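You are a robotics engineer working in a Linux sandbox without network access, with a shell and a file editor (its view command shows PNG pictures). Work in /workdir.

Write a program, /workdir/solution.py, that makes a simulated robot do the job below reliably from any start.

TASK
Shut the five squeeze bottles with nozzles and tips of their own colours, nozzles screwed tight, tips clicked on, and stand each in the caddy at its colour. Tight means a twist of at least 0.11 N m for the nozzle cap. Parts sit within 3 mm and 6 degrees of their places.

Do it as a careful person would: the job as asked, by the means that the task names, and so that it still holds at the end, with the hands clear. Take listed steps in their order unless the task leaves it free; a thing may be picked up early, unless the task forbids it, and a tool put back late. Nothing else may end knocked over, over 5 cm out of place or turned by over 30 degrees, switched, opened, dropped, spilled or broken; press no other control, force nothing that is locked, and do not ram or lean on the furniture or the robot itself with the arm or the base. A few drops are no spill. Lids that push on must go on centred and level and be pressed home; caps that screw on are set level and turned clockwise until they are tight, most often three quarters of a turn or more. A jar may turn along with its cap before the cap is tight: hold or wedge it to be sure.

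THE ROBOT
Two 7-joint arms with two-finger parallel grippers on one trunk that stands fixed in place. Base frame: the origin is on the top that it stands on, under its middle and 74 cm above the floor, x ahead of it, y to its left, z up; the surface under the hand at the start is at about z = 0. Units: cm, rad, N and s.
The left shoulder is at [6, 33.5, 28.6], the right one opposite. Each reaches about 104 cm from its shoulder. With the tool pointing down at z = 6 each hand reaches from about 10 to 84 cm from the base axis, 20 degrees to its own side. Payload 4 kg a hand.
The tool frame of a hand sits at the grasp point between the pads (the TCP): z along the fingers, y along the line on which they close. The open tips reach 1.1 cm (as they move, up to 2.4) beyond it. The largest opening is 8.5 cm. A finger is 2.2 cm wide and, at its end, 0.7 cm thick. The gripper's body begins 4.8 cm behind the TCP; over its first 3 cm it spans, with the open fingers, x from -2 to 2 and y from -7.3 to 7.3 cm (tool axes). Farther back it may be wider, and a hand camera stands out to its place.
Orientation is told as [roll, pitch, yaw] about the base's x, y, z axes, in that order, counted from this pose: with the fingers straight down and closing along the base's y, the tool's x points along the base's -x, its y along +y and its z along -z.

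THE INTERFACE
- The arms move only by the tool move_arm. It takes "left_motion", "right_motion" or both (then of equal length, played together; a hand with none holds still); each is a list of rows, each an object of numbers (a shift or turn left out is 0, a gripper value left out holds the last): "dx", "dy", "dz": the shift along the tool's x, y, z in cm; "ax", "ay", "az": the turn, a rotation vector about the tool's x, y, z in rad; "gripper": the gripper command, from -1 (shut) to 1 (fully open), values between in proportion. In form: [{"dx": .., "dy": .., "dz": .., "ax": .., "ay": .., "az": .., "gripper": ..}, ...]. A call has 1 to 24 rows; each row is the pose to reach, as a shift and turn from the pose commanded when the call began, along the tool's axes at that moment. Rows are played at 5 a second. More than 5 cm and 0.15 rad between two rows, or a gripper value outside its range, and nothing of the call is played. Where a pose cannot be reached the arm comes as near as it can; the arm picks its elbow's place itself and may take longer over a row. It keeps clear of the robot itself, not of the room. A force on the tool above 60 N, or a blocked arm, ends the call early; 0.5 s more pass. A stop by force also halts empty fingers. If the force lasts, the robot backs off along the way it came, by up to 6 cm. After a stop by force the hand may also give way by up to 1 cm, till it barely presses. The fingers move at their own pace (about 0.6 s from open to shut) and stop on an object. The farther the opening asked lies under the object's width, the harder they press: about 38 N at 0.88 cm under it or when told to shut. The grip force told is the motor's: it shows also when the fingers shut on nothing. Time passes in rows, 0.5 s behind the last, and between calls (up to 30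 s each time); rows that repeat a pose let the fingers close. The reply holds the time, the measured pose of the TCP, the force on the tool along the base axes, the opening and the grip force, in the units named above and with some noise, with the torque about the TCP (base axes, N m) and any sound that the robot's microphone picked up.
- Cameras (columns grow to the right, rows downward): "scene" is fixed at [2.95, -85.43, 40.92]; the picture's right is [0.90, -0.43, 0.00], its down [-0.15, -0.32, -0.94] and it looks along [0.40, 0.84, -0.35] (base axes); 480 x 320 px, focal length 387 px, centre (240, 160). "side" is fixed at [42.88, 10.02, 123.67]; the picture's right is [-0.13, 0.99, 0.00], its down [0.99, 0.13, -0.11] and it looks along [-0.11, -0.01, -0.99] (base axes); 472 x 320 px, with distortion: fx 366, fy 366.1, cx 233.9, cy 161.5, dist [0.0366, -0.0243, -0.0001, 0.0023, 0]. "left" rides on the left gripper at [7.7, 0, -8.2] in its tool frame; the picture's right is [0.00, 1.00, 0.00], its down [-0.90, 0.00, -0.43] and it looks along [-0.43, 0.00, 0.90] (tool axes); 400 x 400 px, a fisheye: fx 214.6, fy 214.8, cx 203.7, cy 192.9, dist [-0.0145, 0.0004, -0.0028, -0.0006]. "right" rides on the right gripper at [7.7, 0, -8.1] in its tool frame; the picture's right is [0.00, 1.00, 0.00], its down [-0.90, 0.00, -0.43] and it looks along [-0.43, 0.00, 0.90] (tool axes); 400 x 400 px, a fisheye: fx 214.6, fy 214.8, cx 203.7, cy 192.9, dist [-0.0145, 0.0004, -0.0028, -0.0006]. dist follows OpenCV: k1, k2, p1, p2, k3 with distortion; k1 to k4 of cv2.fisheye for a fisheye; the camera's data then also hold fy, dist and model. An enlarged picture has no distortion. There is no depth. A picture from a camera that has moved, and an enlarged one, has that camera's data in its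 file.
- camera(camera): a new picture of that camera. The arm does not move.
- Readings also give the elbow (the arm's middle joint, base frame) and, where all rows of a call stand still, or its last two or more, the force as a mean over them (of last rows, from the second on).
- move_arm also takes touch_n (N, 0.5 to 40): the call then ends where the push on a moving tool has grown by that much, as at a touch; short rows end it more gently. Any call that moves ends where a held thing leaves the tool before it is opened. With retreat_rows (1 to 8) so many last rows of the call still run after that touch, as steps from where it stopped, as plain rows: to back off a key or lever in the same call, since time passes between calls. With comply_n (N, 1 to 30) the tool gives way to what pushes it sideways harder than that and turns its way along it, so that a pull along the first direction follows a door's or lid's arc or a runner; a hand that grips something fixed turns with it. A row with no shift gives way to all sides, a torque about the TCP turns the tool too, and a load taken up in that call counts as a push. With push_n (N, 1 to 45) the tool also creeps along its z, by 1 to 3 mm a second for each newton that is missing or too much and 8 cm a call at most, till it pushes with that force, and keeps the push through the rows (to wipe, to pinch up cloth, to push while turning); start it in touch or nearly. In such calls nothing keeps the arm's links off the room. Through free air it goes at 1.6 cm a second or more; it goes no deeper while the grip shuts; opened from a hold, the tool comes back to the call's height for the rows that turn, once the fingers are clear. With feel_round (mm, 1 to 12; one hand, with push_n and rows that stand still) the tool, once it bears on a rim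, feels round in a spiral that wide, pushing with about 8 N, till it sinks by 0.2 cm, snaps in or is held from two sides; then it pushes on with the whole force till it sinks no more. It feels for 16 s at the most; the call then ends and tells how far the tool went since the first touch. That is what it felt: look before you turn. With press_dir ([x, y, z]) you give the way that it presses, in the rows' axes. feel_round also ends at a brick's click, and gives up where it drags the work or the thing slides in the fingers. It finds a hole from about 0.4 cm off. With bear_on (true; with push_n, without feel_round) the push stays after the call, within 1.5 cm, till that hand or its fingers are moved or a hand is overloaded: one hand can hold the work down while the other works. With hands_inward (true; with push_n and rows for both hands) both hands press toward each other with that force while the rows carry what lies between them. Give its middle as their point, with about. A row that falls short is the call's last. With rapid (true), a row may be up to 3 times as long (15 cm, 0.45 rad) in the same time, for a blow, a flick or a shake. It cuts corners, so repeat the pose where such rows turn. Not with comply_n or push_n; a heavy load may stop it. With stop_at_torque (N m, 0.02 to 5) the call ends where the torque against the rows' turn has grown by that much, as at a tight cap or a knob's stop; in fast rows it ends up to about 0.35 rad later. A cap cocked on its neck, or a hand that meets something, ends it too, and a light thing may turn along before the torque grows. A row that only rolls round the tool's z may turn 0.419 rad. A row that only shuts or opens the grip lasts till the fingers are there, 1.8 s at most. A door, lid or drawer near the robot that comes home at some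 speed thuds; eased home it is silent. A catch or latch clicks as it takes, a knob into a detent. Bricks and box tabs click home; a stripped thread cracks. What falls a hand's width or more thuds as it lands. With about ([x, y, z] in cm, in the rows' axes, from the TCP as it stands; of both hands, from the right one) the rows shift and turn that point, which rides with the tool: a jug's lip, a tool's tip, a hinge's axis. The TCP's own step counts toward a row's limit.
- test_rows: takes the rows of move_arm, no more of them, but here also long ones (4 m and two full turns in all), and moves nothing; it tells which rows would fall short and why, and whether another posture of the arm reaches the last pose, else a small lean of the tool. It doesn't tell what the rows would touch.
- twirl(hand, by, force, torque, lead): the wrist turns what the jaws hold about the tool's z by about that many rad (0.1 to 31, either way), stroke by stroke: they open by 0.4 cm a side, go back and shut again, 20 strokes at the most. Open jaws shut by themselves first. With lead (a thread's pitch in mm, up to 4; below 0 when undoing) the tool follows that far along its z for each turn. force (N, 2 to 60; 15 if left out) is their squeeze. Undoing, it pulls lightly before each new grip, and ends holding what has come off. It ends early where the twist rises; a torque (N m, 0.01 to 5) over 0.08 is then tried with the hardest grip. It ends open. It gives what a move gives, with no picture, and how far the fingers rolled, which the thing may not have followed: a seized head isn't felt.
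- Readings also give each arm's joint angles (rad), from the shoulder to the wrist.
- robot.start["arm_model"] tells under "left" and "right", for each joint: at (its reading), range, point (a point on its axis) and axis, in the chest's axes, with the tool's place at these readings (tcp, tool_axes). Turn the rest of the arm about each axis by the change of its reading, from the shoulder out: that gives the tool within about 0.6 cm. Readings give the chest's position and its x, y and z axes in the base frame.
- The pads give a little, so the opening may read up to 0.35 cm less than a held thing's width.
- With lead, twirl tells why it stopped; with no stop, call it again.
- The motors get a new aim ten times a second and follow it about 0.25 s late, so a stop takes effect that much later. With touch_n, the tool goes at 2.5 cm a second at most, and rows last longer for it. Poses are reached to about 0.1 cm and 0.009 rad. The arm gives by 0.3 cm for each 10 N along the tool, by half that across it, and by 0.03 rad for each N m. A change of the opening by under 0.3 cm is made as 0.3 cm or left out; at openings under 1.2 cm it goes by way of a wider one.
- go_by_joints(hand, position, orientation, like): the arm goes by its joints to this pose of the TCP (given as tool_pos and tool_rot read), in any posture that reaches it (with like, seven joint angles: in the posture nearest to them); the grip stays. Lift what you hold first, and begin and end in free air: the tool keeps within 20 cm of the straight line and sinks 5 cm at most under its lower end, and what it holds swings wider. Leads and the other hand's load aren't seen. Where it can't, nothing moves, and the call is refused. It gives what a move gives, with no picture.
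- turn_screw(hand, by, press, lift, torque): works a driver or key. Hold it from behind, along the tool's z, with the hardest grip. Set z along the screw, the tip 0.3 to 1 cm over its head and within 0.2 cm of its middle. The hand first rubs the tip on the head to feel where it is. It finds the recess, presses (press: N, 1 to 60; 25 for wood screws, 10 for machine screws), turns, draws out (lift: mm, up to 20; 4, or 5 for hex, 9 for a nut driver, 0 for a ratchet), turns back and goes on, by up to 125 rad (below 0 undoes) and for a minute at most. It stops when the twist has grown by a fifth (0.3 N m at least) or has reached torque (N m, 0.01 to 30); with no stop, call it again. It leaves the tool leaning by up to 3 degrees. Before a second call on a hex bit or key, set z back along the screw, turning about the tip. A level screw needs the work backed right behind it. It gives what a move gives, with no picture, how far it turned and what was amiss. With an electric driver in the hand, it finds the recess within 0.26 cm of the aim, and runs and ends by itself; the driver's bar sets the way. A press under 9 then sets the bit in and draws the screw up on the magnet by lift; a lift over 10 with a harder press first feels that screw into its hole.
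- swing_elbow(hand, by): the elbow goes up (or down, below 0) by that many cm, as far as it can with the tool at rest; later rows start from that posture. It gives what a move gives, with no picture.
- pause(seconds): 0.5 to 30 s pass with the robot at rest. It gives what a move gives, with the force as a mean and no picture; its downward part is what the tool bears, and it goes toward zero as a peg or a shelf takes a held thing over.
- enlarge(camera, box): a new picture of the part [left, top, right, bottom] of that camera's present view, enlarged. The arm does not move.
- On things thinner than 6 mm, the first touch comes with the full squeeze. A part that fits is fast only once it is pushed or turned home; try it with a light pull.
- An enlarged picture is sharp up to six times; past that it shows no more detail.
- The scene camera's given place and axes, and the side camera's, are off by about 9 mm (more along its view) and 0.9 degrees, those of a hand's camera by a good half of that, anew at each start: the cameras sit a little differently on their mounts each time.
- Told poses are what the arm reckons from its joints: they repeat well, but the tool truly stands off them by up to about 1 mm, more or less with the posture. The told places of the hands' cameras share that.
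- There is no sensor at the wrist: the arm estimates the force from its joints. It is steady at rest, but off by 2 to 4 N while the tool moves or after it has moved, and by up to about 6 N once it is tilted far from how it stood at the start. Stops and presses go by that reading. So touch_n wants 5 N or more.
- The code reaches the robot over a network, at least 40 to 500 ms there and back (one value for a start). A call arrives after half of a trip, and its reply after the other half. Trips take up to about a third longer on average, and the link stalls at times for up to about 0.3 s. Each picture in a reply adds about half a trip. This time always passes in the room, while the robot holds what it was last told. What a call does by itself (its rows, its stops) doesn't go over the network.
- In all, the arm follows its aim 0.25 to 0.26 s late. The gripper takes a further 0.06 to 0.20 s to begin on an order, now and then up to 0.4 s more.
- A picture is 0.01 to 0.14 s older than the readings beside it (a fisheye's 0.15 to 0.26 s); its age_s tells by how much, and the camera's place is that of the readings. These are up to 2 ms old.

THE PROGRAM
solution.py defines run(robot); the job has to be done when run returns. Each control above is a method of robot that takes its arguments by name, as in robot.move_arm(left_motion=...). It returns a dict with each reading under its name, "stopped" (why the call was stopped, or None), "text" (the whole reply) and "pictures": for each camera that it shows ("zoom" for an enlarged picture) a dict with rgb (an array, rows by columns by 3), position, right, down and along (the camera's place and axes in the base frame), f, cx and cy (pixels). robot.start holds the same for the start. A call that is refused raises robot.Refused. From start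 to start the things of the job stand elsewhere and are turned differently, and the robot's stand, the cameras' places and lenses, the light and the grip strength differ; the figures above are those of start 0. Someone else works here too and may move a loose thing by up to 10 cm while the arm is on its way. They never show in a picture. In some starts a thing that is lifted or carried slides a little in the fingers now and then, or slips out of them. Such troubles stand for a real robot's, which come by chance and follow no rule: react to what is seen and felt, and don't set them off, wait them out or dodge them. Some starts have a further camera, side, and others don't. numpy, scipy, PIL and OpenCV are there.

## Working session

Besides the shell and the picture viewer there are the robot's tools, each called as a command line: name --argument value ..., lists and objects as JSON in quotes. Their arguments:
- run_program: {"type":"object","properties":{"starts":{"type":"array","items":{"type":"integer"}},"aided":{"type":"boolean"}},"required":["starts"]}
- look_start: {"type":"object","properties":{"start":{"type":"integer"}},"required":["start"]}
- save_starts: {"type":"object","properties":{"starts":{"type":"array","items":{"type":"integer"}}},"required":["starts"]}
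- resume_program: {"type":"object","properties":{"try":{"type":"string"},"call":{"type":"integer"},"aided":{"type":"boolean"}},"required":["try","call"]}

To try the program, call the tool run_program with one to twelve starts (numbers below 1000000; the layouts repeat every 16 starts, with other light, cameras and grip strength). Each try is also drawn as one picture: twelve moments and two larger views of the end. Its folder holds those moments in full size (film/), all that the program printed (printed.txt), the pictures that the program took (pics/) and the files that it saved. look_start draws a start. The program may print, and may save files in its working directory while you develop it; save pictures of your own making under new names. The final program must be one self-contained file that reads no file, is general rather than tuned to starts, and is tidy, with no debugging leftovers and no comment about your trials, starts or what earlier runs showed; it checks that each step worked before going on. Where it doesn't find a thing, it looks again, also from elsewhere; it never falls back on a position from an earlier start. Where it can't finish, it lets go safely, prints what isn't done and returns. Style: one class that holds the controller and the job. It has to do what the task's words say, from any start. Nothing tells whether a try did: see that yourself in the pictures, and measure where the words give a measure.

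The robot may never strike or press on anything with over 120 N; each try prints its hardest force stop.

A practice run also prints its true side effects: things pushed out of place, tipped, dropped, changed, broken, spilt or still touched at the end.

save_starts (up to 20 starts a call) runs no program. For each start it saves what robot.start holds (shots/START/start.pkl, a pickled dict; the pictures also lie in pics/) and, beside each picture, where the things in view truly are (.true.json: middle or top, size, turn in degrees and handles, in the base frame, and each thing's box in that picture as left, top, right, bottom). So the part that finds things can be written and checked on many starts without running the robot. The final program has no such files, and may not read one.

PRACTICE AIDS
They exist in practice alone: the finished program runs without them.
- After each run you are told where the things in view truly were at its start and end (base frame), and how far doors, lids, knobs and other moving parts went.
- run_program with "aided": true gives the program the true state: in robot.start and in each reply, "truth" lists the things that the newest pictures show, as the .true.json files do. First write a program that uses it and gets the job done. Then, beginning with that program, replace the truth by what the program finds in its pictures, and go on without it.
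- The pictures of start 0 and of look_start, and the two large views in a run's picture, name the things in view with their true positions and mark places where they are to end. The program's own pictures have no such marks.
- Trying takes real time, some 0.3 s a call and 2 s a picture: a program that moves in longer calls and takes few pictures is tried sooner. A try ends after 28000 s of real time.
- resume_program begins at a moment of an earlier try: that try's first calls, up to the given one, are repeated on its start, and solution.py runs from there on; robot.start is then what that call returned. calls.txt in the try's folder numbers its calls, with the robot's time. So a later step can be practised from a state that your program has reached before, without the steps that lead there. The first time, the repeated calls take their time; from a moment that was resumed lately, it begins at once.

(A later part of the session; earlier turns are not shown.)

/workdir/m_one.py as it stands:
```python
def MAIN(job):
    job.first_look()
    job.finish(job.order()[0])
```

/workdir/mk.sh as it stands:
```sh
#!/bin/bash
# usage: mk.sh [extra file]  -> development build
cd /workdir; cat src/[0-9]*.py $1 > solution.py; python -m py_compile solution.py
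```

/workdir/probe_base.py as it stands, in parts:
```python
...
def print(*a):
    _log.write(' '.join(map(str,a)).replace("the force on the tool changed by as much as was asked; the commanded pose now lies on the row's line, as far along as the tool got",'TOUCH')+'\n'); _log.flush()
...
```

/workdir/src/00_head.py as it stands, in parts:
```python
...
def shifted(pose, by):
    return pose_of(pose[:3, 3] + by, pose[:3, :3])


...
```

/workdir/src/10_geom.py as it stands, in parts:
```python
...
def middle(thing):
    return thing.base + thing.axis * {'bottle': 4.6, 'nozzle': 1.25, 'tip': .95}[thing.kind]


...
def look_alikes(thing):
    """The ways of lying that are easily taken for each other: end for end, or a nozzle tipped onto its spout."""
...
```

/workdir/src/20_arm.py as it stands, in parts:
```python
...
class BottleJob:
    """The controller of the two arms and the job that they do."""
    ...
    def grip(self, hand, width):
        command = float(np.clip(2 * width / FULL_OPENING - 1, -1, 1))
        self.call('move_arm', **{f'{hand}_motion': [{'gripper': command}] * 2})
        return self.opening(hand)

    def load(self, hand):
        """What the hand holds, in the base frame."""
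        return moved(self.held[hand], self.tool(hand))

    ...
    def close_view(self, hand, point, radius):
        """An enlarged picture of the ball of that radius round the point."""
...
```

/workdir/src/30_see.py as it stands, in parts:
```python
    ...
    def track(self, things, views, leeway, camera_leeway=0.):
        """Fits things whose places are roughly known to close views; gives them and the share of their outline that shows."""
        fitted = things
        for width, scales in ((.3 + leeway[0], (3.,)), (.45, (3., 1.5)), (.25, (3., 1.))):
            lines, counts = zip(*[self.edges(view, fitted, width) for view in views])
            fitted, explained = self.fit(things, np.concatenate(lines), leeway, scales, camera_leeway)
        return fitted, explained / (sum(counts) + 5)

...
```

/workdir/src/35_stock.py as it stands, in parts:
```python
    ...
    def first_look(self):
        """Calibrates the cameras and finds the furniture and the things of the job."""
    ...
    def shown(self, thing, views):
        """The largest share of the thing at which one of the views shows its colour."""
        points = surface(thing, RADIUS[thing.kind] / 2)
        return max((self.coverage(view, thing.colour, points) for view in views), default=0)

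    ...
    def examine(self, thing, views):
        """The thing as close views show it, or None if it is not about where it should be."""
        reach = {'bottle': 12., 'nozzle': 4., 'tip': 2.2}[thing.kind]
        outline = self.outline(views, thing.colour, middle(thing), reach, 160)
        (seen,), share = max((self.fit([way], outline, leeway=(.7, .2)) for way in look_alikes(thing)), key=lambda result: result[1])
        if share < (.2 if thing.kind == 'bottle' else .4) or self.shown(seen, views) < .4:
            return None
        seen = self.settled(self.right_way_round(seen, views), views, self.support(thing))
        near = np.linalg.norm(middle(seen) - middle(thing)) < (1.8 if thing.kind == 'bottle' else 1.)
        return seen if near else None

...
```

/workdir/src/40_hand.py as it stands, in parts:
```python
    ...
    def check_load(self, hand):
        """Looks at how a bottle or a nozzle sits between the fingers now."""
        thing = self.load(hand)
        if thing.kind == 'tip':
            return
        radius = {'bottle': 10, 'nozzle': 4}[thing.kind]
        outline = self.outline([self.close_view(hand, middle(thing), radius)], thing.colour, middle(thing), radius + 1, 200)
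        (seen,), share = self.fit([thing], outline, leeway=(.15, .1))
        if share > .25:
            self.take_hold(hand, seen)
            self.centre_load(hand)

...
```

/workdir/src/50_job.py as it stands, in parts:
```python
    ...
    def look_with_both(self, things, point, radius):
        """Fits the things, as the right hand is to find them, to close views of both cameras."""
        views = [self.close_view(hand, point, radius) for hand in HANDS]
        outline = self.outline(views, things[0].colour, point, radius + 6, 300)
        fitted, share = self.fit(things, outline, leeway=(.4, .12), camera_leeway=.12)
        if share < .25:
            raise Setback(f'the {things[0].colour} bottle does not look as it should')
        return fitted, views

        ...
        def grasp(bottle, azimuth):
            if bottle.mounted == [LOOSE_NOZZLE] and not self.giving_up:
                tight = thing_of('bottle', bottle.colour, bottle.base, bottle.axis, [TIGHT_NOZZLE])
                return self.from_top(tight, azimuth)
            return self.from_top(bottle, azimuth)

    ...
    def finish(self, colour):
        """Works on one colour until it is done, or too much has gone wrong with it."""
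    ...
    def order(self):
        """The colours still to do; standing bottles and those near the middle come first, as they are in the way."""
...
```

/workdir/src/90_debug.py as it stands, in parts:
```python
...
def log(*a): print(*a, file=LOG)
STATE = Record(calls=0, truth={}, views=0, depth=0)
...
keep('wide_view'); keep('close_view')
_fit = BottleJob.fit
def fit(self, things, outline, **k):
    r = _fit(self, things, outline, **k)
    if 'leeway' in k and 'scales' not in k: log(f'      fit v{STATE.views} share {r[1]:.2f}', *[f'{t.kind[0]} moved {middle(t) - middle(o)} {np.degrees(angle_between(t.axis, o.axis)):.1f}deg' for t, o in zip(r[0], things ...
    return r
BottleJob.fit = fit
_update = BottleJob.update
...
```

```bash
cd /workdir && python - <<'E'
import re
def sub(f,a,b):
    s=open(f).read(); assert s.count(a)==1,(f,a,s.count(a)); open(f,'w').write(s.replace(a,b))
sub('src/35_stock.py','''        reach = {'bottle': 12., 'nozzle': 4., 'tip': 2.2}[thing.kind]
        outline = self.outline(views, thing.colour, middle(thing), reach, 160)
        (seen,), share = max((self.fit([way], outline, leeway=(.7, .2)) for way in look_alikes(thing)), key=lambda result: result[1])
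        if share < (.2 if thing.kind == 'bottle' else .4) or self.shown(seen, views) < .4:
''','''        leeway = .5, .01 if abs(thing.axis[2]) == 1 else .15
        (seen,), share = max((self.track([way], views, leeway) for way in look_alikes(thing)), key=lambda result: result[1])
        if share < .4 or self.shown(seen, views) < .4:
''')
sub('src/40_hand.py','''        """Looks at how a bottle or a nozzle sits between the fingers now."""
        thing = self.load(hand)
        if thing.kind == 'tip':
            return
        radius = {'bottle': 10, 'nozzle': 4}[thing.kind]
        outline = self.outline([self.close_view(hand, middle(thing), radius)], thing.colour, middle(thing), radius + 1, 200)
        (seen,), share = self.fit([thing], outline, leeway=(.15, .1))
        if share > .25:
''','''        """Looks at how the load sits between the fingers now."""
        thing = self.load(hand)
        view = self.close_view(hand, middle(thing), {'bottle': 10, 'nozzle': 4, 'tip': 3}[thing.kind])
        (seen,), share = self.track([thing], [view], (.15, .1))
        if share > .4:
''')
sub('src/50_job.py','''        outline = self.outline(views, things[0].colour, point, radius + 6, 300)
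        fitted, share = self.fit(things, outline, leeway=(.4, .12), camera_leeway=.12)
        if share < .25:
''','''        fitted, share = self.track(things, views, (.4, .12), camera_leeway=.12)
        if share < .35:
''')
sub('src/90_debug.py','''_fit = BottleJob.fit
def fit(self, things, outline, **k):
    r = _fit(self, things, outline, **k)
    if 'leeway' in k and 'scales' not in k: log(f'      fit v{STATE.views} share''','''_fit = BottleJob.track
def fit(self, things, *a, **k):
    r = _fit(self, things, *a, **k)
    log(f'      fit v{STATE.views} share''')
sub('src/90_debug.py','BottleJob.fit = fit','BottleJob.track = fit')
E
./mk.sh m_one.py; cat runs/019_start2/log.txt | head -60; cat runs/019_start2/calls.txt | tail -30
```

```text
0s #0 first_look 
0s #0  survey 
1s #1   travel right, [<[ 39.41 -12.    34.72] x[-1.   -0.   -0.04] z[ 0.04  0.   -1.  ]>]
5s #8   travel right, [<[ 43.05 -34.6   34.58] x[-0.99  0.09 -0.08] z[ 0.08 -0.01 -1.  ]>]
11s #15   travel right, [<[ 39.99 -58.    32.8 ] x[-0.82  0.47  0.33] z[-0.29  0.17 -0.94]>]
17s #22   travel right, [<[ 12.99 -63.59  32.55] x[0.07 0.77 0.64] z[ 0.06  0.63 -0.77]>]
23s #29   travel right, [<[ 19.89 -49.47  34.2 ] x[-0.41  0.89  0.2 ] z[-0.08  0.18 -0.98]>]
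31s #36   travel right, [<[ 21.22 -14.17  34.2 ] x[0.63 0.75 0.2 ] z[ 0.13  0.15 -0.98]>]
44s #43   travel right, [<[ 23.07 -18.87  34.2 ] x[-0.97 -0.17  0.2 ] z[-0.2  -0.03 -0.98]>]
58s #51   travel left, [<[39.41 12.   34.72] x[-1.    0.   -0.04] z[ 0.04 -0.   -1.  ]>]
62s #58   travel left, [<[43.05 34.6  34.58] x[-0.99 -0.09 -0.08] z[ 0.08  0.01 -1.  ]>]
68s #65   travel left, [<[39.99 58.   32.8 ] x[-0.82 -0.47  0.33] z[-0.29 -0.17 -0.94]>]
74s #72   travel left, [<[12.99 63.59 32.55] x[ 0.07 -0.77  0.64] z[ 0.06 -0.63 -0.77]>]
80s #79   travel left, [<[19.89 49.47 34.2 ] x[-0.41 -0.89  0.2 ] z[-0.08 -0.18 -0.98]>]
88s #86   travel left, [<[21.22 14.17 34.2 ] x[ 0.63 -0.75  0.2 ] z[ 0.13 -0.15 -0.98]>]
101s #93   travel left, [<[23.07 18.87 34.2 ] x[-0.97  0.17  0.2 ] z[-0.2   0.03 -0.98]>]
113s #100  find_caddy -> {pose=<[35.61  9.13  0.  ] x[ 0. -1.  0.] z[0. 0. 1.]> slots={'pink': np.float64(-2.0), 'yellow': np.float64(-1.0), 'orange': np.float64(0.0), 'teal': np.float64(1.0), 'purple': np.float64(2.0)}}
      fit v14 share 0.16 b moved [-0.87 -1.37 -0.47] 80.8deg
      fit v14 share 0.12 b moved [ 0.52  0.11 -0.35] 8.3deg
      fit v14 share 0.13 b moved [-0.94 -0.85  0.56] 31.0deg
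      fit v14 share 0.19 b moved [ 1.41  0.76 -0.07] 80.7deg
      fit v14 share 0.43 b moved [-0.18 -0.05  0.07] 9.5deg
      fit v14 share 0.44 b moved [-0.08 -0.04  0.04] 0.6deg
      fit v14 share 0.17 b moved [ 0.12  0.12 -0.32] 9.4deg
      fit v14 share 0.29 b moved [ 1.1  -1.51 -0.53] 80.1deg
      fit v14 share 0.27 b moved [0.15 0.13 1.03] 30.0deg
      fit v14 share 0.22 b moved [ 0.27 -1.56  0.91] 34.3deg
      fit v14 share 0.62 b moved [-0.    0.31 -0.53] 9.9deg
      fit v14 share 0.62 b moved [ 0.35  0.11 -0.33] 0.4deg
      fit v14 share 0.15 b moved [-0.84  0.46  1.42] 9.8deg
      fit v14 share 0.16 b moved [ 0.93 -0.61  0.05] 8.9deg
      fit v14 share 0.11 b moved [ 0.29 -0.21 -0.2 ] 34.5deg
      fit v14 share 0.16 b moved [-0.43 -0.03  0.3 ] 34.6deg
      fit v14 share 0.59 b moved [ 1.2  -1.39 -0.37] 55.9deg
      fit v14 share 0.58 b moved [ 1.19 -1.38 -1.1 ] 55.9deg
      fit v14 share 0.59 b moved [ 0.03 -0.13 -0.07] 0.8deg
      fit v14 share 0.26 b moved [-0.03  1.18  4.97] 82.2deg
      fit v14 share 0.14 b moved [-0.19 -0.99  5.43] 7.1deg
      fit v14 share 0.13 b moved [ 0.83 -0.69  4.46] 19.8deg
      fit v14 share 0.10 b moved [ 0.79 -0.7   4.6 ] 9.2deg
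      fit v14 share 0.64 b moved [-0.01 -0.06  0.23] 8.2deg
      fit v14 share 0.64 b moved [-0.04 -0.38  5.19] 0.7deg
      fit v14 share 0.15 b moved [-0.11 -0.06 -0.47] 10.4deg
      fit v14 share 0.14 b moved [-0.05 -0.3  -0.35] 10.2deg
      fit v14 share 0.17 b moved [-0.07  1.61  0.83] 46.1deg
      fit v14 share 0.16 b moved [ 0.62 -0.6  -0.18] 45.6deg
      fit v14 share 0.20 b moved [ 0.06  0.01 -0.03] 0.3deg
      fit v14 share 0.20 b moved [ 0.05 -0.22  0.01] 0.3deg
      fit v14 share 0.38 b moved [0.09 0.05 0.19] 1.2deg
      fit v14 share 0.19 b moved [ 0.37  0.02 -0.92] 12.7deg
      fit v14 share 0.19 b moved [ 1.1  -0.18 -0.93] 34.1deg
      fit v14 share 0.15 b moved [ 0.3   0.31 -1.45] 6.5deg
      fit v14 share 0.21 b moved [-0.07 -0.55 -1.52] 26.2deg
      fit v14 share 0.21 b moved [-0.07  0.04 -0.1 ] 0.4deg
      fit v14 share 0.21 b moved [-0.14  0.4   0.17] 1.1deg
      fit v14 share 0.55 b moved [-0.06  0.05  0.07] 0.6deg
      fit v14 share 0.89 n moved [ 0.04 -0.03 -0.19] 14.5deg
      fit v14 share 0.89 n moved [ 0.04 -0.03 -0.19] 15.6deg
      fit v14 share 0.89 n moved [-0.   -0.    0.01] 1.7deg
      fit v14 share 0.88 n moved [-0.   -0.    0.01] 23.9deg
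377 515.2 s move_arm
378 516.4 s pause
379 516.6 s enlarge
380 517.9 s move_arm
381 521.4 s move_arm
382 523.4 s move_arm
383 524.5 s move_arm
384 525.7 s pause
385 525.9 s enlarge
386 527.2 s move_arm
387 529.8 s go_by_joints
388 530.7 s move_arm
389 533.8 s go_by_joints
390 534.7 s move_arm
391 535.8 s move_arm
392 537.0 s pause
393 537.1 s enlarge
394 538.4 s pause
395 538.6 s enlarge
396 542.2 s go_by_joints
397 543.1 s move_arm
398 545.6 s go_by_joints
399 546.8 s move_arm
400 548.0 s pause
401 548.2 s enlarge
402 549.2 s move_arm
403 551.5 s move_arm
404 554.4 s move_arm
405 556.1 s move_arm
406 557.4 s move_arm
```

run_program --starts '[2,8,5,0]' --aided true

```text
start 2: the program ran to its end; ended at 594 s after 379 calls; force stops 0; side effects: sq teal is still touched; picture: runs/020_start2/film.png
truly, at the start (base frame, cm): bottle caddy middle [35.8, 9.0, 2.1], turned -90.0 degrees; squeeze bottle middle [39.3, 43.5, 6.4], turned -67.0 degrees; squeeze bottle middle [28.4, 60.3, 5.5], turned 160.0 degrees; squeeze bottle middle [37.7, 34.4, 6.4], turned -8.0 degrees; squeeze bottle middle [28.1, 27.5, 6.4], turned 95.0 degrees; squeeze bottle middle [18.1, 32.9, 5.5], turned -102.0 degrees; nozzle cap middle [52.2, -17.1, 1.4], turned -136.0 degrees; tip cap middle [27.8, 11.0, 0.7], turned 30.0 degrees; nozzle cap middle [46.8, -24.9, 2.3], turned -113.0 degrees; tip cap middle [38.7, -44.0, 0.7], turned -97.0 degrees; nozzle cap middle [37.3, -17.2, 2.3], turned 37.0 degrees; tip cap middle [17.7, -12.5, 0.7], turned 48.0 degrees; nozzle cap middle [43.5, 3.1, 1.4], turned 161.0 degrees; tip cap middle [25.3, -18.2, 1.6], turned 40.0 degrees; nozzle cap middle [47.4, -31.7, 2.3], turned 19.0 degrees; tip cap middle [24.1, -33.8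, 1.6], turned 79.0 degrees
truly, at the end (base frame, cm): bottle caddy middle [35.8, 9.0, 2.1], turned -90.0 degrees; squeeze bottle middle [39.3, 43.5, 6.4], turned -67.0 degrees; squeeze bottle middle [28.4, 60.3, 5.5], turned 160.0 degrees; squeeze bottle middle [37.7, 34.4, 6.4], turned -8.0 degrees; squeeze bottle middle [33.8, 35.4, 30.6], turned 97.0 degrees; squeeze bottle middle [18.1, 32.9, 5.5], turned -102.0 degrees; nozzle cap middle [52.2, -17.1, 1.4], turned -136.0 degrees; tip cap middle [27.8, 11.0, 0.7], turned 30.0 degrees; nozzle cap middle [46.8, -24.9, 2.3], turned -113.0 degrees; tip cap middle [38.7, -44.0, 0.7], turned -97.0 degrees; nozzle cap middle [37.3, -17.2, 2.3], turned 37.0 degrees; tip cap middle [17.7, -12.5, 0.7], turned 48.0 degrees; nozzle cap middle [24.4, -2.8, 1.4], turned 68.0 degrees; tip cap middle [25.3, -18.2, 1.6], turned 40.0 degrees; nozzle cap middle [47.4, -31.7, 2.3], turned 19.0 degrees; tip cap middle [24.1, -33.8, 1.6], turned 79.0 degrees
teal: the left arm finds no way
teal: the left arm finds no way
teal: the left arm finds no way
teal: the left arm finds no way
teal: the left arm finds no way
teal: the left arm finds no way
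teal: the left arm finds no way
teal: the left arm finds no way
teal: the left arm finds no way
teal: the left arm finds no way
teal: the left arm finds no way
teal: the left arm finds no way
teal: the left arm finds no way
teal: the left arm finds no way
teal: the left arm finds no way
teal: the left arm finds no way
teal: the left arm finds no way
teal: the left arm finds no way
teal: the left arm finds no way
teal: the left arm finds no way
teal: the left arm finds no way
teal: the left arm finds no way
teal: the left arm finds no way
teal: the left arm finds no way
teal: the left arm finds no way
teal: the left arm finds no way
teal: the left arm finds no way
teal: the left arm finds no way
teal: the left arm finds no way
teal: the left arm finds no way
teal: the left arm finds no way
teal: the left arm finds no way
teal: the left arm finds no way
teal: the left arm finds no way
teal: the left arm finds no way
teal: the left arm finds no way
teal: the left arm finds no way
teal: the left arm finds no way
teal: the left arm finds no way
teal: the left arm finds no way
teal: the left arm finds no way
teal: the left arm finds no way
teal: the left arm finds no way
teal: the left arm finds no way
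clock 594 calls 379 cpu 73

start 8: the program ran to its end; ended at 565 s after 372 calls; force stops 0; side effects: sq teal is still touched; picture: runs/020_start8/film.png
truly, at the start (base frame, cm): bottle caddy middle [37.7, -11.1, 2.1], turned 89.0 degrees; squeeze bottle middle [39.8, 24.3, 6.4], turned -70.0 degrees; squeeze bottle middle [14.4, 28.5, 5.5], turned 172.0 degrees; squeeze bottle middle [40.2, 17.1, 6.4], turned 31.0 degrees; squeeze bottle middle [33.8, 13.9, 6.4], turned 84.0 degrees; squeeze bottle middle [27.0, 18.8, 6.4], turned 172.0 degrees; nozzle cap middle [52.4, -38.6, 1.4], turned 82.0 degrees; tip cap middle [16.3, -49.9, 0.7], turned 54.0 degrees; nozzle cap middle [21.4, -37.4, 1.4], turned 51.0 degrees; tip cap middle [37.8, -65.7, 0.7], turned -146.0 degrees; nozzle cap middle [34.9, -45.9, 2.3], turned 61.0 degrees; tip cap middle [30.0, -25.2, 0.7], turned -147.0 degrees; nozzle cap middle [42.3, -42.8, 2.3], turned -176.0 degrees; tip cap middle [47.6, -23.4, 0.7], turned -27.0 degrees; nozzle cap middle [28.7, -63.4, 1.1], turned 98.0 degrees; tip cap middle [26.4, -49.9, 1.6], turned -22.0 degrees
truly, at the end (base frame, cm): bottle caddy middle [37.7, -11.1, 2.1], turned 89.0 degrees; squeeze bottle middle [39.8, 24.3, 6.4], turned -70.0 degrees; squeeze bottle middle [14.4, 28.5, 5.5], turned 172.0 degrees; squeeze bottle middle [40.2, 17.1, 6.4], turned 31.0 degrees; squeeze bottle middle [33.7, 35.4, 30.5], turned 83.0 degrees; squeeze bottle middle [27.0, 18.8, 6.4], turned 172.0 degrees; nozzle cap middle [52.4, -38.6, 1.4], turned 82.0 degrees; tip cap middle [16.3, -49.9, 0.7], turned 54.0 degrees; nozzle cap middle [21.4, -37.4, 1.4], turned 51.0 degrees; tip cap middle [37.8, -65.7, 0.7], turned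 -146.0 degrees; nozzle cap middle [34.6, -45.7, 2.3], turned 150.0 degrees; tip cap middle [30.0, -25.2, 0.7], turned -147.0 degrees; nozzle cap middle [26.3, -3.7, 1.4], turned -112.0 degrees; tip cap middle [47.6, -23.4, 0.7], turned -27.0 degrees; nozzle cap middle [28.7, -63.4, 1.1], turned 98.0 degrees; tip cap middle [26.5, -49.7, 1.5], turned 68.0 degrees
teal: the left arm finds no way
teal: the left arm finds no way
teal: the left arm finds no way
teal: the left arm finds no way
teal: the left arm finds no way
teal: the left arm finds no way
teal: the left arm finds no way
teal: the left arm finds no way
teal: the left arm finds no way
teal: the left arm finds no way
teal: the left arm finds no way
teal: the left arm finds no way
teal: the left arm finds no way
teal: the left arm finds no way
teal: the left arm finds no way
teal: the left arm finds no way
teal: the left arm finds no way
teal: the left arm finds no way
teal: the left arm finds no way
teal: the left arm finds no way
teal: the left arm finds no way
teal: the left arm finds no way
teal: the left arm finds no way
teal: the left arm finds no way
teal: the left arm finds no way
teal: the left arm finds no way
teal: the left arm finds no way
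teal: the left arm finds no way
teal: the left arm finds no way
teal: the left arm finds no way
teal: the left arm finds no way
teal: the left arm finds no way
teal: the left arm finds no way
teal: the left arm finds no way
teal: the left arm finds no way
teal: the left arm finds no way
teal: the left arm finds no way
teal: the left arm finds no way
teal: the left arm finds no way
teal: the left arm finds no way
teal: the left arm finds no way
teal: the left arm finds no way
teal: the left arm finds no way
teal: the left arm finds no way
clock 565 calls 372 cpu 74

start 5: the program ran to its end; ended at 596 s after 378 calls; force stops 0; side effects: sq teal is still touched; picture: runs/020_start5/film.png
truly, at the start (base frame, cm): bottle caddy middle [26.6, -5.1, 2.1], turned 5.0 degrees; squeeze bottle middle [33.2, 30.2, 6.4], turned -76.0 degrees; squeeze bottle middle [18.7, 34.3, 6.4], turned 112.0 degrees; squeeze bottle middle [31.9, 22.7, 6.4], turned -101.0 degrees; squeeze bottle middle [30.6, 7.1, 5.5], turned -56.0 degrees; squeeze bottle middle [22.8, 27.0, 6.4], turned -111.0 degrees; nozzle cap middle [28.6, -15.9, 1.4], turned -153.0 degrees; tip cap middle [14.2, -14.2, 0.7], turned 72.0 degrees; nozzle cap middle [41.6, -39.5, 2.3], turned -22.0 degrees; tip cap middle [41.3, -34.0, 1.6], turned 18.0 degrees; nozzle cap middle [28.1, -40.3, 2.3], turned 104.0 degrees; tip cap middle [18.7, -43.9, 1.6], turned 90.0 degrees; nozzle cap middle [36.2, -30.8, 2.3], turned -36.0 degrees; tip cap middle [19.6, -33.7, 1.6], turned 96.0 degrees; nozzle cap middle [38.8, -52.6, 1.4], turned -160.0 degrees; tip cap middle [26.6, -45.5, 1.6], turned -23.0 degrees
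truly, at the end (base frame, cm): bottle caddy middle [26.6, -5.1, 2.1], turned 5.0 degrees; squeeze bottle middle [33.2, 30.2, 6.4], turned -76.0 degrees; squeeze bottle middle [18.7, 34.3, 6.4], turned 112.0 degrees; squeeze bottle middle [31.9, 22.7, 6.4], turned -101.0 degrees; squeeze bottle middle [33.8, 35.5, 30.4], turned -57.0 degrees; squeeze bottle middle [22.8, 27.0, 6.4], turned -111.0 degrees; nozzle cap middle [28.6, -15.9, 1.4], turned -153.0 degrees; tip cap middle [14.2, -14.2, 0.7], turned 72.0 degrees; nozzle cap middle [41.5, -39.8, 2.3], turned -109.0 degrees; tip cap middle [41.2, -33.7, 1.5], turned 107.0 degrees; nozzle cap middle [27.7, -40.3, 2.3], turned -173.0 degrees; tip cap middle [18.4, -43.9, 1.5], turned 178.0 degrees; nozzle cap middle [27.1, 4.3, 1.4], turned 180.0 degrees; tip cap middle [19.3, -33.7, 1.5], turned -176.0 degrees; nozzle cap middle [38.8, -52.6, 1.4], turned -160.0 degrees; tip cap middle [26.5, -45.8, 1.5], turned -112.0 degrees
teal: the left arm finds no way
teal: the left arm finds no way
teal: the left arm finds no way
teal: the left arm finds no way
teal: the left arm finds no way
teal: the left arm finds no way
teal: the left arm finds no way
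teal: the left arm finds no way
teal: the left arm finds no way
teal: the left arm finds no way
teal: the left arm finds no way
teal: the left arm finds no way
teal: the left arm finds no way
teal: the left arm finds no way
teal: the left arm finds no way
teal: the left arm finds no way
teal: the left arm finds no way
teal: the left arm finds no way
teal: the left arm finds no way
teal: the left arm finds no way
teal: the left arm finds no way
teal: the left arm finds no way
teal: the left arm finds no way
teal: the left arm finds no way
teal: the left arm finds no way
teal: the left arm finds no way
teal: the left arm finds no way
teal: the left arm finds no way
teal: the left arm finds no way
teal: the left arm finds no way
teal: the left arm finds no way
teal: the left arm finds no way
teal: the left arm finds no way
teal: the left arm finds no way
teal: the left arm finds no way
teal: the left arm finds no way
teal: the left arm finds no way
teal: the left arm finds no way
teal: the left arm finds no way
teal: the left arm finds no way
teal: the left arm finds no way
teal: the left arm finds no way
teal: the left arm finds no way
teal: the left arm finds no way
clock 595 calls 378 cpu 75

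start 0: the program ran to its end; ended at 620 s after 375 calls; force stops 0; side effects: sq teal is still touched; picture: runs/020_start0/film.png
truly, at the start (base frame, cm): bottle caddy middle [37.5, 9.9, 2.1], turned -85.0 degrees; squeeze bottle middle [40.8, 45.3, 6.4], turned 97.0 degrees; squeeze bottle middle [19.3, 63.0, 2.1], turned 59.0 degrees; squeeze bottle middle [40.6, 37.6, 6.4], turned 74.0 degrees; squeeze bottle middle [18.9, 24.1, 5.5], turned 79.0 degrees; squeeze bottle middle [29.8, 40.0, 6.4], turned -105.0 degrees; nozzle cap middle [45.6, -21.9, 2.3], turned 100.0 degrees; tip cap middle [42.0, -6.7, 0.6], turned 109.0 degrees; nozzle cap middle [35.1, -41.2, 1.4], turned -33.0 degrees; tip cap middle [46.5, 0.3, 0.7], turned -171.0 degrees; nozzle cap middle [39.8, -15.9, 2.3], turned 134.0 degrees; tip cap middle [25.8, -41.2, 0.7], turned -6.0 degrees; nozzle cap middle [43.5, -38.1, 1.4], turned -82.0 degrees; tip cap middle [56.4, -15.7, 0.7], turned -36.0 degrees; nozzle cap middle [27.9, 4.2, 1.4], turned -110.0 degrees; tip cap middle [56.0, -24.0, 0.7], turned 5.0 degrees
truly, at the end (base frame, cm): bottle caddy middle [37.5, 9.9, 2.1], turned -85.0 degrees; squeeze bottle middle [40.8, 45.3, 6.4], turned 97.0 degrees; squeeze bottle middle [19.3, 63.0, 2.1], turned 59.0 degrees; squeeze bottle middle [40.6, 37.6, 6.4], turned 74.0 degrees; squeeze bottle middle [33.8, 35.4, 30.4], turned 64.0 degrees; squeeze bottle middle [29.8, 40.0, 6.4], turned -105.0 degrees; nozzle cap middle [45.6, -21.9, 2.3], turned 100.0 degrees; tip cap middle [42.0, -6.7, 0.6], turned 109.0 degrees; nozzle cap middle [35.1, -41.2, 1.4], turned -33.0 degrees; tip cap middle [46.5, 0.3, 0.7], turned -171.0 degrees; nozzle cap middle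 [39.8, -15.9, 2.3], turned 134.0 degrees; tip cap middle [25.8, -41.2, 0.7], turned -6.0 degrees; nozzle cap middle [23.6, -3.4, 1.4], turned 45.0 degrees; tip cap middle [56.4, -15.7, 0.7], turned -36.0 degrees; nozzle cap middle [27.9, 4.2, 1.4], turned -110.0 degrees; tip cap middle [56.0, -24.0, 0.7], turned 5.0 degrees
teal: the left arm finds no way
teal: the left arm finds no way
teal: the left arm finds no way
teal: the left arm finds no way
teal: the left arm finds no way
teal: the left arm finds no way
teal: the left arm finds no way
teal: the left arm finds no way
teal: the left arm finds no way
teal: the left arm finds no way
teal: the left arm finds no way
teal: the left arm finds no way
teal: the left arm finds no way
teal: the left arm finds no way
teal: the left arm finds no way
teal: the left arm finds no way
teal: the left arm finds no way
teal: the left arm finds no way
teal: the left arm finds no way
teal: the left arm finds no way
teal: the left arm finds no way
teal: the left arm finds no way
teal: the left arm finds no way
teal: the left arm finds no way
teal: the left arm finds no way
teal: the left arm finds no way
teal: the left arm finds no way
teal: the left arm finds no way
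teal: the left arm finds no way
teal: the left arm finds no way
teal: the left arm finds no way
teal: the left arm finds no way
teal: the left arm finds no way
teal: the left arm finds no way
teal: the left arm finds no way
teal: the left arm finds no way
teal: the left arm finds no way
teal: the left arm finds no way
teal: the left arm finds no way
teal: the left arm finds no way
teal: the left arm finds no way
teal: the left arm finds no way
teal: the left arm finds no way
teal: the left arm finds no way
clock 620 calls 375 cpu 73
```

```bash
cd /workdir; sed -n '16,$p' runs/020_start2/log.txt | grep -v 'found' | cut -c1-230 | head -120
```

```text
101s #93   travel left, [<[23.07 18.87 34.2 ] x[-0.97  0.17  0.2 ] z[-0.2   0.03 -0.98]>]
113s #100  find_caddy -> {pose=<[35.6   9.13  0.  ] x[ 0. -1.  0.] z[0. 0. 1.]> slots={'pink': np.float64(-2.0), 'yellow': np.float64(-1.0), 'orange': np.float64(0.0), 'teal': np.float64(1.0), 'purple': np.float64(2.0)}}
113s #100 finish teal
113s #100  hold_up teal
113s #100   choose_grasp -> {hand=right pose=<[28.17 27.61  9.71] x[-0.87  0.5   0.  ] z[ 0.  0. -1.]> width=4.10 cost=0.51 opening=5.70}
113s #100   travel right, [<[28.17 27.61 21.71] x[-0.87  0.5   0.  ] z[ 0.  0. -1.]>, <[28.17 27.61
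113s #100    make_way left, array
113s #100     travel left, [<[30. 52. 36.] x[-0.59 -0.81  0.  ] z[ 0.  0. -1.]>]
      fit v15 share 0.84 b moved [ 0.01 -0.06  0.08] 0.1deg
152s #107   examine -> b:teal [28.19 27.55  0.9 ] [0. 0. 1.]  err [0.09 0.05 0.  ] tilt 0
      fit v16 share 0.88 b moved [ 0.   -0.05  0.12] 0.1deg
155s #110   examine -> b:teal [28.19 27.54  0.9 ] [0. 0. 1.]  err [0.09 0.04 0.  ] tilt 0
155s #110   choose_grasp -> {hand=right pose=<[28.21 27.53  9.71] x[-0.87  0.5   0.  ] z[ 0.  0. -1.]> width=4.10 cost=0.04 opening=5.70}
160s #114   feel -> 0.05
163s #115   close_on -> True
      fit v17 share 0.74 b moved [-0.01  0.06  0.05] 0.1deg
167s #119   travel right, [<[ 31.02 -10.01  28.74] x[-0.87  0.5  -0.  ] z[ 0. -0. -1.]>, <[ 31.02 -
173s #122   travel left, [<[34.17 -3.2  24.8 ] x[-0. -0.  1.] z[-0.42 -0.91 -0.  ]>, <[31.21 -9.55 
      fit v19 share 0.83 b moved [ 0.04  0.03 -0.11] 0.6deg
180s #125   look_with_both -> [[b:teal [31.08 -9.99 19.87] [-0.    0.01  1.  ]  err [ 0.06  0.06 -0.03] tilt 0], [v18, v19]]
      fit v21 share 0.85 b moved [ 0.01 -0.01 -0.02] 0.2deg
184s #130   look_with_both -> [[b:teal [ 31.07 -10.    19.86] [0.   0.01 1.  ]  err [ 0.07  0.05 -0.04] tilt 0], [v20, v21]]
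189s #136   close_on -> True
194s #139  mount [nozzle, 10.25], teal
194s #139   choose_grasp -> {hand=right pose=<[44.53  2.85  2.55] x[-0.95  0.32  0.  ] z[ 0. -0. -1.]> width=2.80 cost=0.16 opening=4.40}
194s #139   travel right, [<[44.53  2.85 14.55] x[-0.95  0.32  0.  ] z[ 0. -0. -1.]>, <[44.53  2.85
194s #139    make_way left, array
194s #139     travel left, [<[34. 36. 30.] x[-0. -0.  1.] z[-0.42 -0.91 -0.  ]>]
      fit v22 share 0.84 n moved [ 0.02 -0.1   0.02] 0.4deg
      fit v22 share 0.67 n moved [ 0.08 -0.12  0.04] 14.4deg
      fit v22 share 0.40 n moved [ 0.41 -0.25  0.34] 28.1deg
205s #146   examine -> n:teal [45.38  2.45  1.4 ] [-0.94  0.33  0.  ]  err [-0.01  0.01  0.  ] tilt 90
      fit v23 share 0.83 n moved [ 0.04 -0.11 -0.04] 0.9deg
      fit v23 share 0.59 n moved [ 0.15 -0.14 -0.24] 16.8deg
      fit v23 share 0.48 n moved [ 0.51 -0.28  0.11] 30.0deg
208s #149   examine -> n:teal [45.38  2.46  1.4 ] [-0.94  0.33  0.  ]  err [-0.01  0.01  0.  ] tilt 90
208s #149   choose_grasp -> {hand=right pose=<[44.55  2.74  2.55] x[-0.94  0.33  0.  ] z[ 0. -0. -1.]> width=2.80 cost=0.04 opening=4.40}
209s #150   feel -> 0.09
213s #151   close_on -> True
      fit v24 share 0.73 n moved [ 0.07  0.07 -0.05] 0.3deg
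217s #155   travel right, [<[ 31.83 -10.88  34.84] x[-0.  0.  1.] z[-0.71  0.71 -0.  ]>, <[ 31.84 -
223s #158   travel left, [<[31.21 -9.55 24.8 ] x[-0. -0.  1.] z[-0.42 -0.91 -0.  ]>]
!! SETBACK the left arm finds no way
223s #158  recover 
223s #158   put_down right
223s #158    travel right, [<[25.16 -2.62  6.57] x[-0.38 -0.92 -0.  ] z[ 0.  0. -1.]>, <[25.16 -2.62
      fit v25 share 0.78 n moved [-0.02 -0.02 -0.01] 0.5deg
231s #162    travel right, [<[25.17 -2.6   6.64] x[-0.38 -0.92 -0.01] z[ 0.    0.01 -1.  ]>, <[25.17
233s #163    feel -> 0.05
235s #164    feel -> 1.09
238s #165    release right, 9
240s #167  mount [nozzle, 10.25], teal
240s #167   choose_grasp -> {hand=right pose=<[25.17 -2.64  2.55] x[-0.39 -0.92  0.  ] z[ 0.  0. -1.]> width=2.80 cost=0.19 opening=4.40}
240s #167   travel right, [<[25.17 -2.64 14.55] x[-0.39 -0.92  0.  ] z[ 0.  0. -1.]>, <[25.17 -2.64
      fit v26 share 0.82 n moved [-0.3   0.16 -0.11] 0.2deg
      fit v26 share 0.65 n moved [-0.29  0.17  0.04] 14.7deg
      fit v26 share 0.41 n moved [-0.12  0.52  0.26] 28.0deg
244s #171   examine -> n:teal [25.2 -1.7  1.4] [-0.39 -0.92  0.  ]  err [-0.08 -0.05  0.  ] tilt 90
      fit v27 share 0.83 n moved [-0.31  0.15 -0.1 ] 1.2deg
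      fit v27 share 0.54 n moved [-0.29  0.21 -0.13] 13.2deg
      fit v27 share 0.48 n moved [-0.1   0.64  0.02] 29.9deg
247s #174   examine -> n:teal [25.19 -1.72  1.4 ] [-0.39 -0.92  0.  ]  err [-0.08 -0.06  0.  ] tilt 90
247s #174   choose_grasp -> {hand=right pose=<[24.85 -2.52  2.55] x[-0.39 -0.92  0.  ] z[ 0.  0. -1.]> width=2.80 cost=0.21 opening=4.40}
249s #175   feel -> 0.01
252s #176   close_on -> True
      fit v28 share 0.79 n moved [-0.03  0.06 -0.12] 1.3deg
256s #180   travel right, [<[ 31.89 -10.93  34.92] x[-0.02  0.02  1.  ] z[-0.71  0.71 -0.03]>, <[ 3
263s #183   travel left, [<[31.21 -9.55 24.8 ] x[-0. -0.  1.] z[-0.42 -0.91 -0.  ]>]
!! SETBACK the left arm finds no way
263s #183  recover 
263s #183   put_down right
263s #183    travel right, [<[25.31 -3.13  6.65] x[-0.92  0.38 -0.03] z[ 0.02 -0.01 -1.  ]>, <[25.31
      fit v29 share 0.74 n moved [0.07 0.04 0.05] 0.2deg
272s #187    travel right, [<[25.28 -3.12  6.66] x[-0.92  0.38 -0.03] z[ 0.03 -0.01 -1.  ]>, <[25.28
274s #188    feel -> 0.04
276s #189    feel -> 1.13
279s #190    release right, 9
281s #192  mount [nozzle, 10.25], teal
281s #192   choose_grasp -> {hand=right pose=<[25.36 -3.2   2.55] x[-0.92  0.38  0.  ] z[ 0. -0. -1.]> width=2.80 cost=0.19 opening=4.40}
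281s #192   travel right, [<[25.36 -3.2  14.55] x[-0.92  0.38  0.  ] z[ 0. -0. -1.]>, <[25.36 -3.2 
      fit v30 share 0.81 n moved [ 0.06  0.02 -0.06] 1.6deg
      fit v30 share 0.60 n moved [0.03 0.03 0.21] 13.8deg
      fit v30 share 0.40 n moved [ 0.61 -0.21  0.02] 24.8deg
285s #196   examine -> n:teal [26.21 -3.51  1.4 ] [-0.92  0.39  0.  ]  err [-0.03  0.07  0.  ] tilt 90
      fit v31 share 0.83 n moved [ 0.06  0.03 -0.06] 1.8deg
      fit v31 share 0.52 n moved [0.07 0.01 0.01] 16.8deg
      fit v31 share 0.47 n moved [ 0.64 -0.21 -0.11] 30.5deg
288s #199   examine -> n:teal [26.2 -3.5  1.4] [-0.92  0.39  0.  ]  err [-0.04  0.08  0.  ] tilt 90
288s #199   choose_grasp -> {hand=right pose=<[25.4  -3.16  2.55] x[-0.92  0.39  0.  ] z[ 0. -0. -1.]> width=2.80 cost=0.21 opening=4.40}
289s #200   feel -> 0.09
293s #201   close_on -> True
      fit v32 share 0.72 n moved [-0.01  0.07 -0.12] 1.0deg
297s #205   travel right, [<[ 31.87 -10.91  34.85] x[-0.01  0.01  1.  ] z[-0.71  0.71 -0.02]>, <[ 3
305s #208   travel left, [<[31.21 -9.55 24.8 ] x[-0. -0.  1.] z[-0.42 -0.91 -0.  ]>]
!! SETBACK the left arm finds no way
305s #208  recover 
305s #208   put_down right
305s #208    travel right, [<[25.15 -2.63  6.63] x[-0.38 -0.92 -0.01] z[ 0.01  0.01 -1.  ]>, <[25.15
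      fit v33 share 0.80 n moved [0.02 0.04 0.01] 0.1deg
313s #212    travel right, [<[25.15 -2.63  6.69] x[-0.38 -0.92 -0.01] z[ 0.    0.01 -1.  ]>, <[25.15
314s #213    feel -> 0.10
316s #214    feel -> 1.06
319s #215    release right, 9
322s #217  mount [nozzle, 10.25], teal
322s #217   choose_grasp -> {hand=right pose=<[25.17 -2.69  2.55] x[-0.38 -0.93  0.  ] z[ 0.  0. -1.]> width=2.80 cost=0.19 opening=4.40}
322s #217   travel right, [<[25.17 -2.69 14.55] x[-0.38 -0.93  0.  ] z[ 0.  0. -1.]>, <[25.17 -2.69
      fit v34 share 0.83 n moved [ 0.06 -0.02 -0.07] 0.6deg
      fit v34 share 0.64 n moved [0.07 0.01 0.04] 13.5deg
      fit v34 share 0.39 n moved [0.21 0.33 0.36] 27.6deg
326s #221   examine -> n:teal [25.55 -1.93  1.4 ] [-0.38 -0.92  0.  ]  err [-0.02 -0.08  0.  ] tilt 90
      fit v35 share 0.80 n moved [ 0.03 -0.03 -0.03] 1.2deg
      fit v35 share 0.52 n moved [0.06 0.01 0.  ] 12.6deg
      fit v35 share 0.46 n moved [0.23 0.45 0.09] 30.7deg
329s #224   examine -> n:teal [25.53 -1.93  1.4 ] [-0.38 -0.92  0.  ]  err [-0.04 -0.08  0.  ] tilt 90
329s #224   choose_grasp -> {hand=right pose=<[25.19 -2.74  2.55] x[-0.38 -0.92  0.  ] z[ 0.  0. -1.]> width=2.80 cost=0.22 opening=4.40}
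331s #225   feel -> 0.05
334s #226   close_on -> True
      fit v36 share 0.83 n moved [-0.   -0.02 -0.13] 1.6deg
339s #230   travel right, [<[ 31.88 -10.92  34.91] x[-0.02  0.02  1.  ] z[-0.71  0.71 -0.03]>, <[ 3
346s #233   travel left, [<[31.21 -9.55 24.8 ] x[-0. -0.  1.] z[-0.42 -0.91 -0.  ]>]
```

```bash
cd /workdir && cat > sub.py <<'E'
def sub(f,a,b):
    f='/workdir/src/'+f
    import glob
    f,=glob.glob(f+'*')
    s=open(f).read(); assert s.count(a)==1,(f,a,s.count(a)); open(f,'w').write(s.replace(a,b))
E
python - <<'E'
from sub import sub
sub('50','(mouth - seat + 3, 0, 8), opening)','(11, mouth - seat + 1.5, 0), opening)')
sub('50',"self.go('right', shifted(poses[0], -1.5 * UP))","self.go('right', poses[1])")
sub('50',"bottle.axis, (6, 0), width + 1.8)","bottle.axis, (11, 6, 0), width + 1.8)")
sub('50',"""        self.grip('right', grasp(bottle, 0)[1] + 1.8)
""","""        self.grip('right', grasp(bottle, 0)[1] + 1.8)
        self.go('right', poses[1])
""")
sub('90',"""        log('!! SETBACK', e); raise
""","""        log('!! SETBACK', e); STATE.setbacks += 1
        if STATE.setbacks > MAX_SETBACKS: raise RuntimeError('too many setbacks')
        raise
""")
sub('90',"STATE = Record(calls=0,","MAX_SETBACKS = 12\nSTATE = Record(setbacks=0, calls=0,")
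sub('90',"    except Exception: traceback.print_exc()","    except Exception as e: log(traceback.format_exc()); print('EXC', repr(e))")
sub('90',"""    log(f'      fit v{STATE.views} share""","""    if not STATE.quiet: log(f'      fit v{STATE.views} share""")
sub('90',"STATE = Record(","STATE = Record(quiet=False, ")
sub('90',"_update = BottleJob.update","""_examine = BottleJob.examine
def examine(self, *a):
    STATE.quiet = True
    try: return _examine(self, *a)
    finally: STATE.quiet = False
BottleJob.examine = examine
_update = BottleJob.update""")
E
cat > m_one.py <<'E'
MAX_SETBACKS = 1
def MAIN(job):
    job.first_look()
    job.finish(job.order()[0])
E
./mk.sh m_one.py
for s in 8 5 0; do sed -n '16,$p' runs/020_start$s/log.txt | grep -v 'found' | cut -c1-200 | grep -E 'examine|look_with|feel|choose' | head -14; echo; done
```

```text
118s #102   choose_grasp -> {hand=right pose=<[33.82 13.9   9.71] x[-0.87  0.5   0.  ] z[ 0.  0. -1.]> width=4.10 cost=0.44 opening=5.70}
156s #109   examine -> b:teal [33.83 13.89  0.9 ] [0. 0. 1.]  err [ 0.03 -0.01  0.  ] tilt 0
158s #112   examine -> b:teal [33.85 13.9   0.9 ] [0. 0. 1.]  err [0.05 0.   0.  ] tilt 0
158s #112   choose_grasp -> {hand=right pose=<[33.87 13.89  9.71] x[-0.87  0.5   0.  ] z[ 0.  0. -1.]> width=4.10 cost=0.08 opening=5.70}
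159s #113   feel -> 0.03
178s #124   look_with_both -> [[b:teal [ 30.84 -10.01  20.08] [0.01 0.02 1.  ]  err [-0.01  0.01  0.18] tilt 0], [v18, v19]]
185s #132   look_with_both -> [[b:teal [ 30.95 -10.04  20.04] [-0.01  0.01  1.  ]  err [-0.1   0.12  0.24] tilt 1], [v20, v21]]
192s #140   choose_grasp -> {hand=right pose=<[ 43.32 -42.75   3.45] x[-1.   -0.08  0.  ] z[ 0.  0. -1.]> width=2.80 cost=0.57 opening=4.40}
205s #147   examine -> n:teal [ 44.24 -42.66   2.3 ] [-1.   -0.08  0.  ]  err [-0.06 -0.01  0.  ] tilt 90
208s #150   examine -> n:teal [ 44.23 -42.66   2.3 ] [-1.   -0.08  0.  ]  err [-0.06 -0.02  0.  ] tilt 90
208s #150   choose_grasp -> {hand=right pose=<[ 43.36 -42.73   3.45] x[-1.   -0.08  0.  ] z[ 0.  0. -1.]> width=2.80 cost=0.21 opening=4.40}
209s #151   feel -> 0.04
232s #163    feel -> 0.03
234s #164    feel -> 0.17

125s #102   choose_grasp -> {hand=right pose=<[30.52  7.01  8.81] x[-0.71  0.71  0.  ] z[ 0.  0. -1.]> width=4.10 cost=0.39 opening=5.70}
162s #109   examine -> b:teal [30.57  7.13  0.  ] [0. 0. 1.]  err [-0.03  0.03  0.  ] tilt 0
165s #112   examine -> b:teal [30.58  7.11  0.  ] [0. 0. 1.]  err [-0.02  0.01  0.  ] tilt 0
165s #112   choose_grasp -> {hand=right pose=<[30.6   7.09  8.81] x[-0.87  0.5   0.  ] z[ 0.  0. -1.]> width=4.10 cost=0.20 opening=5.70}
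167s #113   feel -> 0.10
184s #123   look_with_both -> [[b:teal [31.08 -9.96 20.  ] [-0.01  0.    1.  ]  err [0.04 0.04 0.1 ] tilt 1], [v18, v19]]
188s #128   look_with_both -> [[b:teal [31.05 -9.99 20.03] [-0.  0.  1.]  err [0.03 0.03 0.13] tilt 1], [v20, v21]]
196s #136   choose_grasp -> {hand=right pose=<[ 35.61 -30.36   3.65] x[-0.81  0.52  0.26] z[-0.22  0.14 -0.97]> width=2.80 cost=0.94 opening=4.40}
208s #143   examine -> n:teal [ 34.51 -29.66   2.3 ] [ 0.85 -0.53  0.  ]  err [0.   0.08 0.  ] tilt 90
211s #146   examine -> n:teal [ 34.5  -29.65   2.3 ] [ 0.85 -0.53  0.  ]  err [-0.    0.09  0.  ] tilt 90
211s #146   choose_grasp -> {hand=right pose=<[ 35.58 -30.32   3.65] x[-0.82  0.51  0.26] z[-0.22  0.14 -0.97]> width=2.80 cost=0.72 opening=4.40}
212s #147   feel -> 0.07
241s #159    feel -> 0.09
244s #160    feel -> 1.11

120s #100   choose_grasp -> {hand=right pose=<[18.89 24.04  8.81] x[-0.97  0.26  0.  ] z[ 0.  0. -1.]> width=4.10 cost=0.54 opening=5.70}
159s #107   examine -> b:teal [18.89 24.13  0.  ] [0. 0. 1.]  err [-0.01  0.03  0.  ] tilt 0
162s #110   examine -> b:teal [18.91 24.14  0.  ] [0. 0. 1.]  err [0.01 0.04 0.  ] tilt 0
162s #110   choose_grasp -> {hand=right pose=<[18.94 24.13  8.81] x[-0.97  0.26  0.  ] z[ 0.  0. -1.]> width=4.10 cost=0.07 opening=5.70}
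166s #113   feel -> 0.06
188s #124   look_with_both -> [[b:teal [31.02 -9.91 20.09] [-0. -0.  1.]  err [ 0.01 -0.01  0.19] tilt 0], [v18, v19]]
192s #129   look_with_both -> [[b:teal [30.99 -9.88 20.2 ] [-0.02  0.    1.  ]  err [-0.11  0.05  0.3 ] tilt 0], [v20, v21]]
203s #138   choose_grasp -> {hand=right pose=<[ 43.41 -36.99   2.55] x[-0.13  0.99  0.  ] z[ 0. -0. -1.]> width=2.80 cost=0.69 opening=4.40}
216s #145   examine -> n:teal [ 43.22 -36.1    1.4 ] [ 0.13 -0.99  0.  ]  err [-0.01  0.02  0.  ] tilt 90
219s #148   examine -> n:teal [ 43.23 -36.12   1.4 ] [ 0.13 -0.99  0.  ]  err [-0.  0.  0.] tilt 90
219s #148   choose_grasp -> {hand=right pose=<[ 43.35 -37.03   2.55] x[-0.13  0.99  0.  ] z[ 0. -0. -1.]> width=2.80 cost=0.39 opening=4.40}
221s #149   feel -> 0.07
251s #162    feel -> 0.16
253s #163    feel -> 1.21
```

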